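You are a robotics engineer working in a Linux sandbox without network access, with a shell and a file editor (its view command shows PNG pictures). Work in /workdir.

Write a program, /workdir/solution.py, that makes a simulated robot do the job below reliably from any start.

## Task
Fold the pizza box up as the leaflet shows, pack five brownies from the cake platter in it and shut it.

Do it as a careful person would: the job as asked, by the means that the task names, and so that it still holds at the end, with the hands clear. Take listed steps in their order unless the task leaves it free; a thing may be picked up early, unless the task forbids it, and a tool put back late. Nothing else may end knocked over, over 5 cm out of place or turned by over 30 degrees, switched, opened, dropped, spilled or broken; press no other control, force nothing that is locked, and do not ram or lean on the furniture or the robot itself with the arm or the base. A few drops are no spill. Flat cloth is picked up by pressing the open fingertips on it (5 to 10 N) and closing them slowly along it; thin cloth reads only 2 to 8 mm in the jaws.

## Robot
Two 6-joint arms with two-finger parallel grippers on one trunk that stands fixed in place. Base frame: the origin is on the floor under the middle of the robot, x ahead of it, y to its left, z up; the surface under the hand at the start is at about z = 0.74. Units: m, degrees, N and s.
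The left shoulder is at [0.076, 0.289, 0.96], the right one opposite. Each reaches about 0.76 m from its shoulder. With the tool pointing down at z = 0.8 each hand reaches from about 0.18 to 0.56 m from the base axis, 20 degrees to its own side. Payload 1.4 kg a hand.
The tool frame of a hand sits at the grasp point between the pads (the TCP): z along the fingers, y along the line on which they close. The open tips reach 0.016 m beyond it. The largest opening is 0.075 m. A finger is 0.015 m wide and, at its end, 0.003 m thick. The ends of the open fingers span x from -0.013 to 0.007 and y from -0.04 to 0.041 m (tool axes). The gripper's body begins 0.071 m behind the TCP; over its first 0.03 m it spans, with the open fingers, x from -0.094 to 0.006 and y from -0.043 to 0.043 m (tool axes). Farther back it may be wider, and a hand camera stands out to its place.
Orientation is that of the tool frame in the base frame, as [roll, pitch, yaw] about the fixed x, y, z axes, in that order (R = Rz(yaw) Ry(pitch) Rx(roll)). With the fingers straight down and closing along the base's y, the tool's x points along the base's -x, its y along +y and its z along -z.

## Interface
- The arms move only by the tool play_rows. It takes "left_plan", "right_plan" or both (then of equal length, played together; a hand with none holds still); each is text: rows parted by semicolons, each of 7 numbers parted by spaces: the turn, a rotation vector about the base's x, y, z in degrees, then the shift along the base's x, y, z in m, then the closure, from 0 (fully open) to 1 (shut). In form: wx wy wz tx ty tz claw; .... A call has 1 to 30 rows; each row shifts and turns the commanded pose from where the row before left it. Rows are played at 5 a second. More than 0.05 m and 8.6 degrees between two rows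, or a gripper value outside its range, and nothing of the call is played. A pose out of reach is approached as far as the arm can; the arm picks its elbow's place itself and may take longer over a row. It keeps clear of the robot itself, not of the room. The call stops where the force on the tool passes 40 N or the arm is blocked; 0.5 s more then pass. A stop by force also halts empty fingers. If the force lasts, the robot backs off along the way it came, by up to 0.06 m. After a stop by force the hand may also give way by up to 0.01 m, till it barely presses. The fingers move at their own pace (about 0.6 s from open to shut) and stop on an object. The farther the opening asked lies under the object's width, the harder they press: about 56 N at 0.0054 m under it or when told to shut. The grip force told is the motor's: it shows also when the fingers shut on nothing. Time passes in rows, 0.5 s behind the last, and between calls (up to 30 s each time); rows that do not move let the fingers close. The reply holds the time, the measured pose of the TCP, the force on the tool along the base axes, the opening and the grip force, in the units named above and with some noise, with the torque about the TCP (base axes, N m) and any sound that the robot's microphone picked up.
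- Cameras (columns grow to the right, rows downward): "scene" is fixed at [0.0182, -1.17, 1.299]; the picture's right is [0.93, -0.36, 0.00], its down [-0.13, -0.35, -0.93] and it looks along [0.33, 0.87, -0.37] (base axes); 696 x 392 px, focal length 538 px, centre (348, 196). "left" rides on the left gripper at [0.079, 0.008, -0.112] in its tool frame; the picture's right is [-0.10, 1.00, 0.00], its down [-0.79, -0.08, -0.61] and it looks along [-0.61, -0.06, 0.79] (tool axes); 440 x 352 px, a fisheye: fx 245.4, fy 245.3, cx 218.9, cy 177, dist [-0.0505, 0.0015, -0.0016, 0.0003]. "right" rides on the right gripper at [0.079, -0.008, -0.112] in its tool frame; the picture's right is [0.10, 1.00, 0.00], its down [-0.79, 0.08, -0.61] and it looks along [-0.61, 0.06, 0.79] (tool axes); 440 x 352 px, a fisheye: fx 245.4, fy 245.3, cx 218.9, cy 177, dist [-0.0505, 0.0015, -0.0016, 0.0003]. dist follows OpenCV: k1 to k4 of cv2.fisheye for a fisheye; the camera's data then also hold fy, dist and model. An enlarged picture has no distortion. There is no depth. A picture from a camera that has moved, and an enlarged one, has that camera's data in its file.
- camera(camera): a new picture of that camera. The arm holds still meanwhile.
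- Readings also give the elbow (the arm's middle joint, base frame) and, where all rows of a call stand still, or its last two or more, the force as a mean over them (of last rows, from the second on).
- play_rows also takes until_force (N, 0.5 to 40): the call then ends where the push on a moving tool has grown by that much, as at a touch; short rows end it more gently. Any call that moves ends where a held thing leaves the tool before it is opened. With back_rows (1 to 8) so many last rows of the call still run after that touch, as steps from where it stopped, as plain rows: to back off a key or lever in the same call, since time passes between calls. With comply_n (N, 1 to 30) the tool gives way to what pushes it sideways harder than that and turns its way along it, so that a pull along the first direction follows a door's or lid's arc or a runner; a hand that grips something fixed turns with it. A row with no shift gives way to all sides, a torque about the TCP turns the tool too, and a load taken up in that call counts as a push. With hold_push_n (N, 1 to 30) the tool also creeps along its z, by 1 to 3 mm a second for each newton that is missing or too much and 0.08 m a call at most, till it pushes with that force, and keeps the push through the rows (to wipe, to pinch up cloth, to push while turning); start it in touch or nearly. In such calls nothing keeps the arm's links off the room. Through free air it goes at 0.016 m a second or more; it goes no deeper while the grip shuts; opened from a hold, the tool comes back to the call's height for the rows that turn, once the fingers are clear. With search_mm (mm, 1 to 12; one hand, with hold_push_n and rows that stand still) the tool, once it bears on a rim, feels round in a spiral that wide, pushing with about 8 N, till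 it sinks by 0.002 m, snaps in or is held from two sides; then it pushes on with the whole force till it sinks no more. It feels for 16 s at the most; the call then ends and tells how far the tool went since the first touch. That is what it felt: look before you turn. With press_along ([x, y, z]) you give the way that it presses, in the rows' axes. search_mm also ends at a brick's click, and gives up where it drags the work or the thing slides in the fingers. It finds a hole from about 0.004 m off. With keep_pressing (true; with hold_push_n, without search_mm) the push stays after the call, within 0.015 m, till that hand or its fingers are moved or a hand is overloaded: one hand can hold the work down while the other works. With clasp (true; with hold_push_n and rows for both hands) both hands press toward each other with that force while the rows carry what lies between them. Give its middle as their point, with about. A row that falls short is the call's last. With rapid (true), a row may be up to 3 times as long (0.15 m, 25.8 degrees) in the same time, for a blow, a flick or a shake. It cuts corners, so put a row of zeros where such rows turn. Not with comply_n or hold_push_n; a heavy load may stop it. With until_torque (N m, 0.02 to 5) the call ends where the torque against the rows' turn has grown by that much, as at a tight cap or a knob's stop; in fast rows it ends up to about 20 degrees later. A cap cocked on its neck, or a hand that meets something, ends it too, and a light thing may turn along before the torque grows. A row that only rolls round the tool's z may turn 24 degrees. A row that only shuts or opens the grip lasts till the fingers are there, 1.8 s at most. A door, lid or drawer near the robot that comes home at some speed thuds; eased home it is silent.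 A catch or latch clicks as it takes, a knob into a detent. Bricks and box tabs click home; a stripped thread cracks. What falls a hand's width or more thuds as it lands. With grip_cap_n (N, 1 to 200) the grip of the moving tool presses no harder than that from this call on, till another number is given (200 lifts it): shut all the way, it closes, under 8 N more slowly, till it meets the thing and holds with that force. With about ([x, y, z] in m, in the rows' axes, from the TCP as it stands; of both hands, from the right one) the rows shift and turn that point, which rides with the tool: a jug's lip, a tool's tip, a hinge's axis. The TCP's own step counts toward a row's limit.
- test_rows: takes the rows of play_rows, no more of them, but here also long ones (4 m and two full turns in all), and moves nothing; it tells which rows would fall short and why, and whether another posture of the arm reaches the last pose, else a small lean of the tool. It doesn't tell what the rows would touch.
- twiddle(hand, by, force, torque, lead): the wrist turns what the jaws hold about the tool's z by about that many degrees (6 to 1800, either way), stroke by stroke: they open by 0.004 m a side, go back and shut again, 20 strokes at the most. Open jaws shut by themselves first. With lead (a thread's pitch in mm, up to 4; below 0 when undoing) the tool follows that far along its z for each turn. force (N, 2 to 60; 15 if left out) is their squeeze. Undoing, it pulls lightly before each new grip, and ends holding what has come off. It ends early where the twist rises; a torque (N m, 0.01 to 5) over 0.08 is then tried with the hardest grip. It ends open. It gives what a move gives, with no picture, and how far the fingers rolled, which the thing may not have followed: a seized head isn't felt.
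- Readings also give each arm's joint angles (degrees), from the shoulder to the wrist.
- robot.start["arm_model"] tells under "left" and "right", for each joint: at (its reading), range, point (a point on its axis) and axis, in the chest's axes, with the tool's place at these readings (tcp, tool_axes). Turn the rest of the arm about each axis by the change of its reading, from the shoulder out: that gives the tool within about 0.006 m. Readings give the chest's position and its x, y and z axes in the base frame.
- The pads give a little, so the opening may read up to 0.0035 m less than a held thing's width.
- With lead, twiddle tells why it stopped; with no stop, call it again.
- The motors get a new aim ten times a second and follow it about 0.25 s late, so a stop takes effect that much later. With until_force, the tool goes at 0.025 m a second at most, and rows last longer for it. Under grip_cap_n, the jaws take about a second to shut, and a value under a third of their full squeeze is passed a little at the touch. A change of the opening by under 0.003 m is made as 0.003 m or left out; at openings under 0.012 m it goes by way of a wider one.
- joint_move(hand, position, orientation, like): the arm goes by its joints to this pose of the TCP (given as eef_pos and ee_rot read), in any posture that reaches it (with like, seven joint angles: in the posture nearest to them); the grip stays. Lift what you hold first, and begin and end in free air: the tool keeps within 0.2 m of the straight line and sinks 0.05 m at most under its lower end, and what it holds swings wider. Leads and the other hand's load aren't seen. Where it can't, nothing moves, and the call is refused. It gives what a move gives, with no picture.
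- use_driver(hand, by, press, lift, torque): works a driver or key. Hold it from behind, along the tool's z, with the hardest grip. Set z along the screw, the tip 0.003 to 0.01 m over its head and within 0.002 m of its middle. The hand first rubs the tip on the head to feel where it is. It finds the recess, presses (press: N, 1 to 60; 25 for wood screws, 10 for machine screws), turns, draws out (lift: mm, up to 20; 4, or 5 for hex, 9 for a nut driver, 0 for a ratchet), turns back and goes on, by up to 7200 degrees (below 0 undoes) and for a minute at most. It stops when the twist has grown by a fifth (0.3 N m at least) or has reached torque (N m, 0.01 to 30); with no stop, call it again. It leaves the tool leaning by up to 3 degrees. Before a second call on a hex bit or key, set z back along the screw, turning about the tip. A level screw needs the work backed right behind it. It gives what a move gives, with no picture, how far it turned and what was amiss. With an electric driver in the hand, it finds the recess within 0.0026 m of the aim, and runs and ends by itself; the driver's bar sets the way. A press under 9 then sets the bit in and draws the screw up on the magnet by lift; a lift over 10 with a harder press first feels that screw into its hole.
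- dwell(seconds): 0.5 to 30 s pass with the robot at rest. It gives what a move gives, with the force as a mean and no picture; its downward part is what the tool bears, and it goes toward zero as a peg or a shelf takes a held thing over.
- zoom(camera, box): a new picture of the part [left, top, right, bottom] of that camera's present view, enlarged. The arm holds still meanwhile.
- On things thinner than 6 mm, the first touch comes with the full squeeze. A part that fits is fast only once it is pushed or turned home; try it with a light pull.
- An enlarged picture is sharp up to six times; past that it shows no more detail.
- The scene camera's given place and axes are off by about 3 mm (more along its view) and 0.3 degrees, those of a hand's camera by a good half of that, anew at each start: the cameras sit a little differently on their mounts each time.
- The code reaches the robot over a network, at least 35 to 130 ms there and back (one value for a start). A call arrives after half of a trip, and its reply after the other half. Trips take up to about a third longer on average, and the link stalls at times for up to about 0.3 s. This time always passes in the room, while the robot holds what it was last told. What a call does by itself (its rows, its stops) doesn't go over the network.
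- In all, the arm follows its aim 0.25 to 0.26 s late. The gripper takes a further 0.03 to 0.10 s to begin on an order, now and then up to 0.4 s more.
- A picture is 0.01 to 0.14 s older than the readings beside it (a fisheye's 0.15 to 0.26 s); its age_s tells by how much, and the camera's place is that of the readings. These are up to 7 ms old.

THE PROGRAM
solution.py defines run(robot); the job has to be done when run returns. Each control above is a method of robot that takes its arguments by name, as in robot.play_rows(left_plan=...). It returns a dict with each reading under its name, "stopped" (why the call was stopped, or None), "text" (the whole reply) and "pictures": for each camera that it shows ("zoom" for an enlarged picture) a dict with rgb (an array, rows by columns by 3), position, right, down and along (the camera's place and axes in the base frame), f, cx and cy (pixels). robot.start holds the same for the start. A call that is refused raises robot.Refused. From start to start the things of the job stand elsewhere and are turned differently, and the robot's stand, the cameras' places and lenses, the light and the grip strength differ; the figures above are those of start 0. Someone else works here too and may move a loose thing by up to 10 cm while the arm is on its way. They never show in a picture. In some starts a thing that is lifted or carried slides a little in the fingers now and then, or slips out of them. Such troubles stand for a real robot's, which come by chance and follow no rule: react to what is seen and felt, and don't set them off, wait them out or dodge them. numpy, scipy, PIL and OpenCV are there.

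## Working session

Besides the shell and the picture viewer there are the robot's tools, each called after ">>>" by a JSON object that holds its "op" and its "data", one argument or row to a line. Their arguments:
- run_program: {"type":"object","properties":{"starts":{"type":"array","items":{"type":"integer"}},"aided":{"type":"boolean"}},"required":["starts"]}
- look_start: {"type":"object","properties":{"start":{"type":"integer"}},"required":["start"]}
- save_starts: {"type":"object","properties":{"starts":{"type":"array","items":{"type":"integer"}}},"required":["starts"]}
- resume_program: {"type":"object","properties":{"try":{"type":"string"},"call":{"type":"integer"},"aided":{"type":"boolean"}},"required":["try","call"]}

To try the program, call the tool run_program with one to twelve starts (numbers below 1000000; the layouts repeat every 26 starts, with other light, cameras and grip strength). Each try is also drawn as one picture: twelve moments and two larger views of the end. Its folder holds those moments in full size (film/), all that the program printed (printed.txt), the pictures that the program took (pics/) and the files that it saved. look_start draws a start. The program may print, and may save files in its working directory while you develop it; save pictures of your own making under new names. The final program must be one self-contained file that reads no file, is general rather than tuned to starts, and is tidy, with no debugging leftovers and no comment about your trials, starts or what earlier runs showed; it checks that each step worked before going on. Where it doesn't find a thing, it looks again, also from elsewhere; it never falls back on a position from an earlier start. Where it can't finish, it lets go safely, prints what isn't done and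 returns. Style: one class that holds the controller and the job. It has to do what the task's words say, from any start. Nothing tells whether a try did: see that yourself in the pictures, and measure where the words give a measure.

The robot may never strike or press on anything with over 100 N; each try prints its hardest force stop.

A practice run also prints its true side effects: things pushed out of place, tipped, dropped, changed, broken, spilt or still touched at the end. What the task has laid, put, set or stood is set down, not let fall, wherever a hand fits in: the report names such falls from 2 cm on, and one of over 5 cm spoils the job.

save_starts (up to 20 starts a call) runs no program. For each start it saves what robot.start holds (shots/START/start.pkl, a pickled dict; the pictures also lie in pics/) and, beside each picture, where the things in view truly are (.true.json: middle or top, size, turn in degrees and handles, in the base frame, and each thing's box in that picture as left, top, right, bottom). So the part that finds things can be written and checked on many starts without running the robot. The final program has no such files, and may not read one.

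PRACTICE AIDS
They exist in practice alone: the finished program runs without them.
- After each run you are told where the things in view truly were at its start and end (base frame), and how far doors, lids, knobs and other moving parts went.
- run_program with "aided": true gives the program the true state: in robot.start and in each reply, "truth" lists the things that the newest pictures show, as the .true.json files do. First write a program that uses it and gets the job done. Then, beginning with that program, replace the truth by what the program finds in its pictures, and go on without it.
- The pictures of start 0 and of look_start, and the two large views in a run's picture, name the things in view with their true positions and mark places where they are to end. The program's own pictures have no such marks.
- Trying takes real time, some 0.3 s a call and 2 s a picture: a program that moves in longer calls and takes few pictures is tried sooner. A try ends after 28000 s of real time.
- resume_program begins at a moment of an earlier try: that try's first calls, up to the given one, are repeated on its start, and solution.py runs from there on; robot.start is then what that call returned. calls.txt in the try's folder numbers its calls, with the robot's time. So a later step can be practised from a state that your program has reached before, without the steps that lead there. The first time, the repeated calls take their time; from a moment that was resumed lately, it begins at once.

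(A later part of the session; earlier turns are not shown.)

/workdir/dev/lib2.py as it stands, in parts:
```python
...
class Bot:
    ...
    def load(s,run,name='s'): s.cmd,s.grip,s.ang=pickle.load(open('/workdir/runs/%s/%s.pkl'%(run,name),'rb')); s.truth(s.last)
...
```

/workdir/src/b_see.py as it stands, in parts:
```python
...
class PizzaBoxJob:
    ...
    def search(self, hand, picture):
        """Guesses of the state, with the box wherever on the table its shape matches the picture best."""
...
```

```bash
cd /workdir; sed -n '1,200p' runs/029_start0/log.txt | cut -c1-170 | grep -v "park\|survey:636" | head -82
```

```text
#5 t5 survey:638  SEE l ok 0.95 246 anew est 433,-41,4.2 
#7 t8 survey:638  SEE l ok 0.84 194  est 433,-40,3.2 
#9 t11 survey:638  SEE l ok 0.95 162  est 434,-41,2.7 
#14 t17 survey:638  SEE r ok 0.98 264 anew est 434,-44,2.3 
#16 t20 survey:638  SEE r ok 0.97 201  est 432,-45,3.1 
#18 t23 survey:638  SEE r ok 0.92 165  est 432,-45,3.1 
MARK survey #18 t23 
#19 t26 slide_box:654  |l -43,131,37 w0.0 g44 F-0,0,0 |r -41,-239,32 w0.0 g40 F0,1,1 
#20 t27 slide_box:655  |l -42,133,9 w0.0 g43 F-1,1,0 |r -41,-240,10 w0.0 g40 F-1,-0,1 
#21 t29 slide_box:656  |l -38,133,-0 w0.0 g43 F-1,1,10 |r -39,-240,4 w0.0 g40 F1,-1,10 
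#22 t32 slide_box:664 B400,38,0.0  |l -31,128,0 w0.0 g43 F3,-4,7 |r -33,-238,4 w0.0 g40 F2,-3,8 
#23 t34 slide_box:665  |l -37,130,104 w74.9 g0 F-0,-0,-1 |r -42,-244,104 w74.5 g0 F0,0,-0 
#24 t34 slide_box:668  SEE l ok 0.87 158  est 406,42,0.3 
#25 t34 slide_box:668  SEE r ok 0.98 213  est 407,35,0.2 
#26 t36 slide_box:654  |l -41,135,31 w0.0 g40 F-1,2,-0 |r -39,-239,34 w0.0 g43 F1,0,0 
#27 t37 slide_box:655  |l -41,128,11 w0.0 g40 F0,-0,0 |r -40,-239,9 w0.0 g43 F0,1,0 
#28 t39 slide_box:656  |l -42,128,1 w0.0 g39 F0,1,11 |r -39,-239,4 w0.0 g43 F-0,-0,13 
#29 t40 slide_box:664 B392,57,1.0  |l -38,128,1 w0.0 g40 F3,-6,6 |r -34,-239,4 w0.0 g43 F3,-5,10 
#30 t42 slide_box:665  |l -39,127,104 w74.9 g0 F0,0,-1 |r -33,-237,98 w74.5 g0 F0,-1,-1 
#31 t42 slide_box:668  SEE l ok 0.87 146  est 398,54,0.2 
#32 t42 slide_box:668  SEE r ok 0.96 193  est 399,54,0.4 
MARK slid #32 t42 
#34 t47 crease:773  |l 113,57,94 w74.9 g0 F-2,1,0 
#35 t47 crease:774  SEE l ok 0.91 157  est 396,59,0.3 
#36 t49 stroke:733  |l 117,53,17 w74.9 g0 F-1,-0,1 d18 l-2 
#37 t50 stroke:733  |l 115,54,13 w74.9 g0 F-0,0,1 d19 l-3 
#38 t51 stroke:733  |l 117,54,12 w74.9 g0 F1,-1,-1 d18 l-2 
#39 t53 stroke:735  |l 115,54,2 w74.5 g0 F-0,0,22 d19 l-2 
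#40 t55 stroke:748 B393,57,0.0  |l 113,54,1 w69.1 g10 F1,0,20 d19 l-2 
#41 t57 stroke:750 fS=9 |l 101,54,20 w53.3 g0 F4,-0,12 d19 l31 
#42 t60 stroke:761 B392,57,0.0  |l 114,53,99 w74.9 g0 F-1,1,0 d20 l1 
#43 t60 crease:774  SEE l ok 0.93 157  est 396,56,0.7 fS~4(9)±2
#44 t62 stroke:733  |l 120,24,18 w74.9 g0 F0,-0,-0 d15 l-2 
#45 t63 stroke:733  |l 116,25,14 w74.9 g0 F2,-0,-0 d19 l-3 
#46 t64 stroke:733  |l 115,25,16 w74.9 g0 F0,-0,-0 d20 l-3 
#47 t66 stroke:735  |l 117,24,2 w74.9 g0 F-2,0,20 d18 l-2 
#48 t67 stroke:748 B396,57,0.0  |l 118,24,1 w65.2 g10 F0,1,18 d12 l-2 
#49 t70 stroke:750 B388,56,1.0 fS=12 |l 101,23,18 w46.8 g0 F3,-1,11 d16 l31 
#50 t73 stroke:761 B387,56,1.0  |l 118,24,100 w74.9 g0 F-3,0,0 d17 l0 
#51 t73 crease:774  SEE l ok 0.95 130  est 391,56,1.2 fS~9(12)±2
#52 t75 stroke:733  |l 116,23,22 w74.9 g0 F0,0,0 d19 l-2 
#53 t77 stroke:735  |l 117,23,2 w74.5 g0 F-4,-1,23 d18 l-2 
#54 t78 stroke:748 B388,56,1.0  |l 114,23,1 w65.9 g10 F-0,0,17 d17 l-2 
#55 t81 stroke:750 B377,55,2.0 fS=24 |l 107,23,20 w43.2 g0 F1,-0,0 d8 l32 row 6 (left hand): the arm was blocked (hand on something outside); the commanded pose is now th
#56 t84 stroke:761 B374,54,2.0  |l 115,21,96 w74.9 g0 F-3,0,0 d20 l-0 
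#57 t84 crease:774  SEE l ok 0.92 117  est 378,54,2.6 fS~22(24)±2
#58 t86 stroke:733  |l 112,63,33 w74.9 g0 F-0,0,0 d23 l-2 
#59 t87 stroke:733  |l 112,61,33 w74.9 g0 F-1,1,0 d23 l-3 
#60 t90 stroke:735  |l 113,59,1 w74.9 g0 F-2,0,22 d22 l-2 
#61 t91 stroke:748  |l 109,60,1 w64.4 g5 F-2,1,20 d20 l-2 
#62 t93 stroke:750 fS=70 |l 101,59,19 w51.8 g5 F4,-1,14 d18 l32 
#63 t94 stroke:757 B365,51,3.0 fS=61 |l 103,59,18 w43.2 g3 F1,0,1 d12 l34 ol passed its limit at 40 N (the readings are from after the stop); the commanded pose is now th
#64 t97 stroke:761 B360,51,3.0 fS=33 |l 113,61,91 w74.9 g0 F-2,1,1 d21 l-1 
#65 t97 crease:774  SEE l ok 0.88 96  est 366,52,3.6 fS~37(33)±2
#66 t99 stroke:733  |l 107,60,47 w74.9 g0 F1,0,1 d28 l-2 
#67 t100 stroke:733  |l 106,59,44 w74.9 g0 F0,-1,1 d29 l-2 
#68 t102 stroke:735  |l 106,61,1 w74.2 g0 F-7,1,22 d29 l-2 
#69 t104 stroke:748 B361,51,3.0  |l 104,59,1 w63.4 g9 F-0,-1,21 d25 l-2 
#70 t106 stroke:750 fS=86 |l 91,61,17 w46.4 g2 F5,1,16 d26 l33 
#71 t108 stroke:757 B360,50,3.0 fS=119 |l 82,61,10 w16.6 g0 F4,0,19 d22 l33 
#72 t111 stroke:761 fS=58 |l 111,61,94 w74.9 g0 F-1,1,-0 d24 l-0 
#73 t111 crease:774  SEE l ok 0.90 111  est 365,52,3.7 fS~60(58)±2
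#74 t113 stroke:733  |l 91,32,57 w74.9 g0 F1,1,1 d44 l-2 
#75 t114 stroke:733  |l 90,32,58 w74.9 g0 F-2,2,0 d45 l-3 
#76 t115 stroke:733  |l 94,28,59 w74.9 g0 F-2,2,0 d41 l-2 
#77 t118 stroke:735  |l 92,29,2 w74.9 g0 F2,-1,22 d43 l-2 
#78 t120 stroke:748 B361,50,3.0 fS=65 |l 85,30,1 w57.6 g5 F-1,1,20 d41 l-3 
#79 t122 stroke:750 fS=136 fFE=-1 fBE=-1 |l 70,31,13 w22.3 g5 F3,-0,14 d37 l32 
#80 t124 stroke:757 fS=131 |l 73,31,12 w23.8 g0 F1,1,18 d34 l33 
#81 t128 stroke:761 B360,50,3.0 fS=72 |l 96,31,92 w74.9 g0 F-1,2,-1 d38 l-0 
#82 t128 crease:774  SEE l ok 0.95 106  est 363,49,3.5 fS~71(72)±1
MARK far #82 t128 fS=72
MARK end #82 t128 fS=72
```

```bash
cd /workdir; cat > dev/strokes.py <<'E'
import sys,re,glob
for d in sorted(glob.glob('/workdir/runs/%s_start*'%sys.argv[1]),key=lambda d:int(d.split('start')[-1])):
    L=open(d+'/log.txt').read().split('\n'); out=[]; cur=None; B=0
    for l in L:
        m=re.search(r' B(\d+),',l); B=int(m.group(1)) if m else B
        if 'SEE' in l and 'crease' in l:
            A=re.findall(r'(\w+)~(-?\d+)\((-?\d+)\)',l); a=[x for x in A if x[0] in sys.argv[2].split(',')]
            if cur is not None: out.append('[%s dB%d]'%(' '.join(cur),B-B0))
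            out.append('>'+','.join('%s(%s)'%(x[2],x[1]) for x in a) if a else '>0'); cur=None; B0=B
        elif 'stroke' in l:
            m=re.search(r'\|. (-?\d+),(-?\d+),(-?\d+) w([\d.]+) g(\d+) F(-?\d+),(-?\d+),(-?\d+) d(-?\d+) l(-?\d+)(.*)',l)
            if cur is None: cur=[]
            a=[v for n,v in re.findall(r'(\w+)=(-?\d+)',l) if n in sys.argv[2].split(',')]
            if m and (int(m.group(8))>7 or m.group(11).strip()) : cur.append('d%sw%.0f%s%s'%(m.group(9),float(m.group(4)),'A'+a[0] if a else '','!' +('B' if 'blocked' in l else 'F' if 'limit' in l else 'R') if m.group(11).strip() else ''))
    print(d.split('start')[-1],' '.join(out))
E
python3 dev/strokes.py 029 fS; grep -h "SEE\|664" runs/029_start22/log.txt | tail -12 | cut -c1-150; grep -h "SEE\|664" runs/029_start24/log.txt | tail -12| cut -c1-150
```

```text
0 >0 [d19w74 d19w69 d19w53A9 dB0] >9(4) [d18w75 d12w65 d16w47A12 dB-5] >12(9) [d18w74 d17w66 d8w43A24!B dB-13] >24(22) [d22w75 d20w64 d18w52A70 d12w43A61!F dB-14] >33(37) [d29w74 d25w63 d26w46A86 d22w17A119 dB0] >58(60) [d43w75 d41w58A65 d37w22A136 d34w24A131 dB0] >72(71)
1 >0 [d18w74 d13w66 d15w46A10 dB2] >10(7) [d19w74 d15w64 d15w55A49 dB-3] >20(17) [d20w75 d20w67 d19w55A66 d16w52A30!F dB-11] >30(22) [d21w75 d19w61 d17w41A67 d18w40A69 dB-15] >36(37) [d29w74 d27w60A42 d27w34A102 d27w18A122 dB-1] >63(62) [d42w75 d42w57A68 d43w31A127 d41w29A132 dB0] >72(71)
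3 >0 [d19w74 d15w68 d16w47A8 dB0] >8(5) [d16w75 d14w64 d14w51A13 dB-8] >13(11) [d19w74 d17w68 d17w54A52 dB-8] >24(21) [d22w75 d21w66 d19w51A67 dB-8] >32(32) [d24w75 d22w65 d21w48A77 d18w40A69 dB-20] >37(39) [d30w75 d27w61A42 d28w33A105 d27w18A123 dB1] >63(62) [d45w75 d42w57A72 d38w25A137 d33w25A131 dB1] >73(72)
4 >0 [d19w74 d17w69 d15w48A10!B dB0] >10(6) [d17w75 d16w65 d19w53A15 dB-7] >15(11) [d20w75 d18w68 d16w45A20!B dB-13] >20(16) [d21w74 d21w69 d22w56A62 dB-8] >30(30) [d25w75 d23w64 d24w50A79 d19w43A60!F dB-17] >37(46) [d34w74 d31w63A39 d33w37A102 d32w21A120 dB0] >61(64) [d47w75 d44w57A68 d45w29A134 d44w29A130 dB-1] >72(72)
6 >0 [d21w75 d20w70 d20w49A17 dB0] >17(12) [d20w75 d20w67 d21w56A60 dB-1] >26(23) [d21w75 d19w64A28 d21w50A74 d15w42A64!F dB-19] >36(36) [d28w75 d27w64 d28w47A85 d26w18A118 dB-4] >58(57) [d39w75 d38w59A62 d38w24A135 d37w26A127 dB-1] >70(69) [d48w75 d46w55A76 d50w34A134 d46w35A124 dB-1] >74(72)
9 >0 [d18w75 d13w65 d14w46A9 dB2] >9(7) [d21w75 d19w67 d15w53A46 dB-10] >21(19) [d20w75 d17w63 d14w51A64 dB-6] >28(27) [d25w74 d23w65 d21w50A77 d17w18A110 dB-5] >54(55) [d38w75 d37w57A61 d40w29A124 d39w26A129 dB0] >70(69) [d48w75 d45w55A75 d47w32A132 d43w31A130 dB1] >74(73)
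13 >0 [d19w75 d16w66 d19w47 dB-1] >0(-3) [d20w75 d16w68 d18w48 dB0] >0(-4) [d20w75 d20w71 d25w49 dB-3] >0(-3) [d22w74 d20w71 d24w49 dB-1] >0(-3) [d18w74 d9w64 d13w48A9 dB0] >9(6) [d20w75 d18w68 d21w53A11 dB-7] >11(8) [d19w75 d18w68 d22w44 dB-8] >11(10)
15 >0 [d20w74 d16w69 d20w49A7 dB0] >7(7) [d17w75 d17w66 d16w57A48 dB-5] >19(18) [d20w75 d18w65 d18w54A62 dB-6] >29(29) [d23w75 d21w62 d19w42A63 d21w41A66 dB-16] >35(40) [d26w75 d26w62 d29w45A89 d27w19A118 dB-2] >59(61) [d43w75 d41w58A66 d43w30A129 d43w30A126 dB-1] >70(69) [d47w75 d47w60A71 d48w33A134 d46w31A136 dB1] >76(75)
20 >0 [d19w74 d13w65 d15w49A4 dB1] >4(4) [d18w74 d12w64 d15w46A13 dB-7] >13(12) [d18w75 d14w62 d15w42A15 dB-12] >15(16) [d19w74 d15w62 d12w46A46 dB-8] >23(24) [d20w75 d17w63 d14w48A31!F d17w7 dB-9] >31(31) [d24w75 d22w60A36 d22w36A95 d22w15A118 dB-3] >60(60) [d44w75 d42w58A66 d44w32A123 d43w29A125 dB-4] >69(69)
22 
24 
25 >0 [d20w75 d19w68 d19w47 dB-1] >0(-2) [d19w75 d15w64 d15w46 dB-1] >0(-2) [d19w75 d14w65 d14w47 dB1] >0(-2) [d19w75 d15w65 d14w47 dB1] >0(-2) [d20w74 d17w67 d17w47 dB1] >0(-2) [d17w75 d14w65 d11w47!B dB0] >0(-2) [d19w74 d11w63 d6w46!B dB0] >0(-2)
#22 t29 slide_box:664 B315,56,-5.0  |l 38,132,2 w0.0 g46 F3,-1,6 |r 35,-241,3 w0.0 g46 F-3,-1,8 
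#24 t31 slide_box:668  SEE l ok 0.88 109  est 308,60,-5.0 
#25 t31 slide_box:668  SEE r ok 0.97 131  est 311,59,-4.4 
#30 t38 slide_box:664 B311,58,-3.0  |l 42,130,3 w0.0 g46 F5,-2,7 |r 31,-240,3 w0.0 g40 F-3,-3,8 
#32 t40 slide_box:668  SEE l ok 0.92 117  est 306,60,-2.2 
#33 t40 slide_box:668  SEE r ok 0.97 133  est 306,60,-2.2 
#37 t46 slide_box:664  |l 45,128,3 w0.0 g41 F6,0,10 |r 32,-242,3 w0.0 g46 F-5,-2,10 
#39 t48 slide_box:668  SEE l ok 0.89 114  est 305,59,-2.4 
#40 t48 slide_box:668  SEE r ok 0.98 129  est 306,59,-2.2 
#44 t54 slide_box:664  |l 48,128,3 w0.0 g43 F6,-1,9 |r 28,-242,4 w0.0 g46 F-5,-3,11 
#46 t55 slide_box:668  SEE l ok 0.92 115  est 307,60,-2.2 
#47 t55 slide_box:668  SEE r ok 0.98 134  est 306,60,-2.2 
#20 t29 slide_box:664 B420,45,-6.0  |l -33,132,1 w0.0 g45 F4,-4,8 |r -42,-242,3 w0.0 g40 F-2,-4,10 
#22 t31 slide_box:668  SEE l ok 0.83 162  est 423,46,-6.7 
#23 t31 slide_box:668  SEE r ok 0.84 180  est 424,40,-7.1 
#27 t38 slide_box:664 B408,58,-2.0  |l -32,130,1 w0.0 g41 F4,-0,7 |r -44,-240,3 w0.0 g42 F-2,-4,9 
#29 t40 slide_box:668  SEE l ok 0.77 157  est 411,54,-3.3 
#30 t40 slide_box:668  SEE r ok 0.84 185  est 411,53,-3.3 
#34 t46 slide_box:664 B402,61,-1.0  |l -32,130,2 w0.0 g42 F5,-2,7 |r -42,-239,3 w0.0 g41 F-2,-4,9 
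#36 t47 slide_box:668  SEE l ok 0.77 163  est 406,57,-2.0 
#37 t47 slide_box:668  SEE r ok 0.84 190  est 406,57,-2.0 
#41 t53 slide_box:664 B400,63,-1.0  |l -35,130,2 w0.0 g41 F5,-1,7 |r -42,-242,3 w0.0 g40 F-2,-5,10 
#43 t55 slide_box:668  SEE l ok 0.74 156  est 404,58,-1.6 
#44 t55 slide_box:668  SEE r ok 0.86 189  est 405,58,-1.5 
```

```bash
cd /workdir; grep -v "park\|survey:636\|slide_box:65\|665" runs/029_start25/log.txt | cut -c1-130 | head -36; python3 - <<'E'
import pickle,numpy as np,glob,sys
sys.path.insert(0,'/tmp')
for s in (0,1,3,4,6,9,13,15,20,25):
    P=pickle.load(open('/workdir/runs/029_start%d/pics.pkl'%s,'rb')); o=[]
    for p in P:
        T=p['aim']['left'][1]
        if p['hand']=='left' and abs(T[0,1])>0.9 and p['n']>24: o.append(round(np.degrees(np.arcsin(-T[1,2]))))
    print(s,o,np.degrees(P[-1]['state'][:6]).round(1),(P[-1]['state'][12:18]*1e3).round(1))
E
```

```text
#5 t6 survey:638  SEE l ok 0.95 161 anew est 446,-187,9.9 
#7 t8 survey:638  SEE l ok 0.77 170  est 444,-190,10.0 
#9 t11 survey:638  SEE l ok 0.84 90  est 445,-189,10.3 
#12 t15 survey:638  SEE r ok 0.97 235 anew est 452,-189,10.8 
#15 t20 survey:638  SEE r ok 0.96 179  est 453,-189,9.9 
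#17 t23 survey:638  SEE r ok 0.95 127  est 453,-188,10.7 
MARK survey #17 t23 
#22 t37 slide_box:664 B403,-8,0.0  |l -31,111,5 w0.0 g39 F1,-6,8 |r -39,-231,2 w0.0 g39 F2,-1,6 
#24 t38 slide_box:668  SEE l ok 0.85 123 anew est 412,-3,0.1 
#25 t38 slide_box:668  SEE r ok 0.97 225  est 413,-5,0.4 
#29 t46 slide_box:664 B404,38,0.0  |l -38,127,2 w0.0 g39 F0,-4,7 |r -39,-241,2 w0.0 g39 F-0,-4,9 
#31 t48 slide_box:668  SEE l ok 0.84 136  est 412,42,-0.1 
#32 t48 slide_box:668  SEE r ok 0.94 176  est 413,42,0.1 
MARK slid #32 t48 
#34 t53 crease:773  |l 115,56,95 w75.1 g0 F-4,1,-0 
#35 t53 crease:774  SEE l ok 0.90 121  est 411,44,0.2 
#36 t54 stroke:733  |l 116,55,18 w75.1 g0 F-0,0,0 d19 l-2 
#37 t56 stroke:733  |l 115,54,12 w75.1 g0 F-2,1,1 d20 l-3 
#38 t57 stroke:733  |l 116,55,10 w75.1 g0 F2,-0,-1 d19 l-2 
#39 t59 stroke:735 B404,39,0.0  |l 114,57,2 w74.8 g0 F-1,-0,19 d20 l-2 
#40 t60 stroke:748 B405,39,0.0  |l 113,56,2 w68.3 g9 F3,-1,18 d19 l-2 
#41 t62 stroke:750 B404,39,0.0  |l 97,54,21 w46.9 g0 F4,-1,10 d19 l31 
#42 t65 stroke:761 B403,39,0.0  |l 114,54,100 w75.1 g0 F-3,1,1 d21 l0 
#43 t65 crease:774  SEE l ok 0.92 130  est 411,42,0.7 fS~-2(0)±3
#44 t68 stroke:733  |l 113,25,13 w75.1 g0 F-1,0,1 d22 l-3 
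#45 t69 stroke:733  |l 113,25,12 w75.1 g0 F-3,1,-1 d22 l-3 
#46 t70 stroke:733  |l 118,24,13 w75.1 g0 F1,-1,0 d17 l-2 
#47 t72 stroke:735  |l 116,26,2 w75.1 g0 F-2,2,20 d19 l-2 
#48 t73 stroke:748 B405,39,0.0  |l 114,26,2 w64.3 g11 F0,-0,18 d15 l-2 
#49 t75 stroke:750 B404,39,0.0  |l 101,23,20 w46.2 g0 F5,-2,8 d15 l31 
#50 t78 stroke:761 B402,39,0.0  |l 117,24,100 w75.1 g0 F-3,1,-1 d18 l0 
#51 t78 crease:774  SEE l ok 0.91 128  est 410,41,0.9 fS~-2(0)±2
#52 t80 stroke:733  |l 118,23,14 w75.1 g0 F0,-0,1 d17 l-2 
#53 t81 stroke:733  |l 118,26,13 w75.1 g0 F1,1,-1 d17 l-2 
#54 t82 stroke:733  |l 115,25,11 w75.1 g0 F2,0,-0 d20 l-3 
#55 t84 stroke:735  |l 116,26,2 w74.8 g0 F-4,-0,20 d19 l-2 
0 [10, 10, 11, 10, 0, 0, 0] [ 0.6 -0.7  1.2 -2.   0.7  1.4] [ 0.6 -2.   2.  -3.1  0.8 -1. ]
1 [1, 0, 0, 0, 0, 0] [0.4 0.1 0.1 1.7 0.6 1.4] [-0.3 -1.7  0.7  0.7  0.1 -0.7]
3 [0, 0, 0, 0, 0, 0, 0, 0] [ 0.9 -0.9  1.  -0.5  0.8 -0.9] [-0.7 -1.3  1.   0.9  1.  -1.6]
4 [0, 0, 0, -1, 10, 0, 0, 0] [ 0.2 -1.3  1.4 -3.2  1.4 -3.9] [-1.4 -1.9  1.6 -0.2 -2.1  2. ]
6 [0, 0, 0, 0, 0, 0, 0] [ 0.7  0.7  0.4  3.1 -0.   0.4] [ 2.5 -0.4  1.3 -0.3 -1.1 -0.5]
9 [0, 0, 0, 0, 0, 0, 0] [ 1.5 -0.6  0.3  0.7 -0.4 -6. ] [ 1.5 -2.7  0.4  0.1  0.7 -0.3]
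13 [10, 10, 10, 10, 10, 10, 10, 10] [ 0.8 -0.7  1.3  1.3 -0.2 -0.4] [ 3.  -1.9  0.5 -1.5 -0.9 -0.7]
15 [0, 0, 0, 0, 1, 0, 0, 0] [ 1.7 -0.8  0.4  1.5 -0.   0.5] [ 2.9 -3.7 -0.9 -0.6 -1.   1.2]
20 [10, 10, 0, 0, 0, 1, 0, 0] [ 2.1 -0.9  0.6 -0.6  0.5  1.9] [ 2.4 -3.7 -1.6  0.6  0.   2.6]
25 [21, 20, 20, 20, 20, 20, 19, 20] [ 0.3  0.6 -0.3 -1.  -1.8  0.2] [ 0.4 -2.9  5.1  1.8  0.6 -1.3]
```

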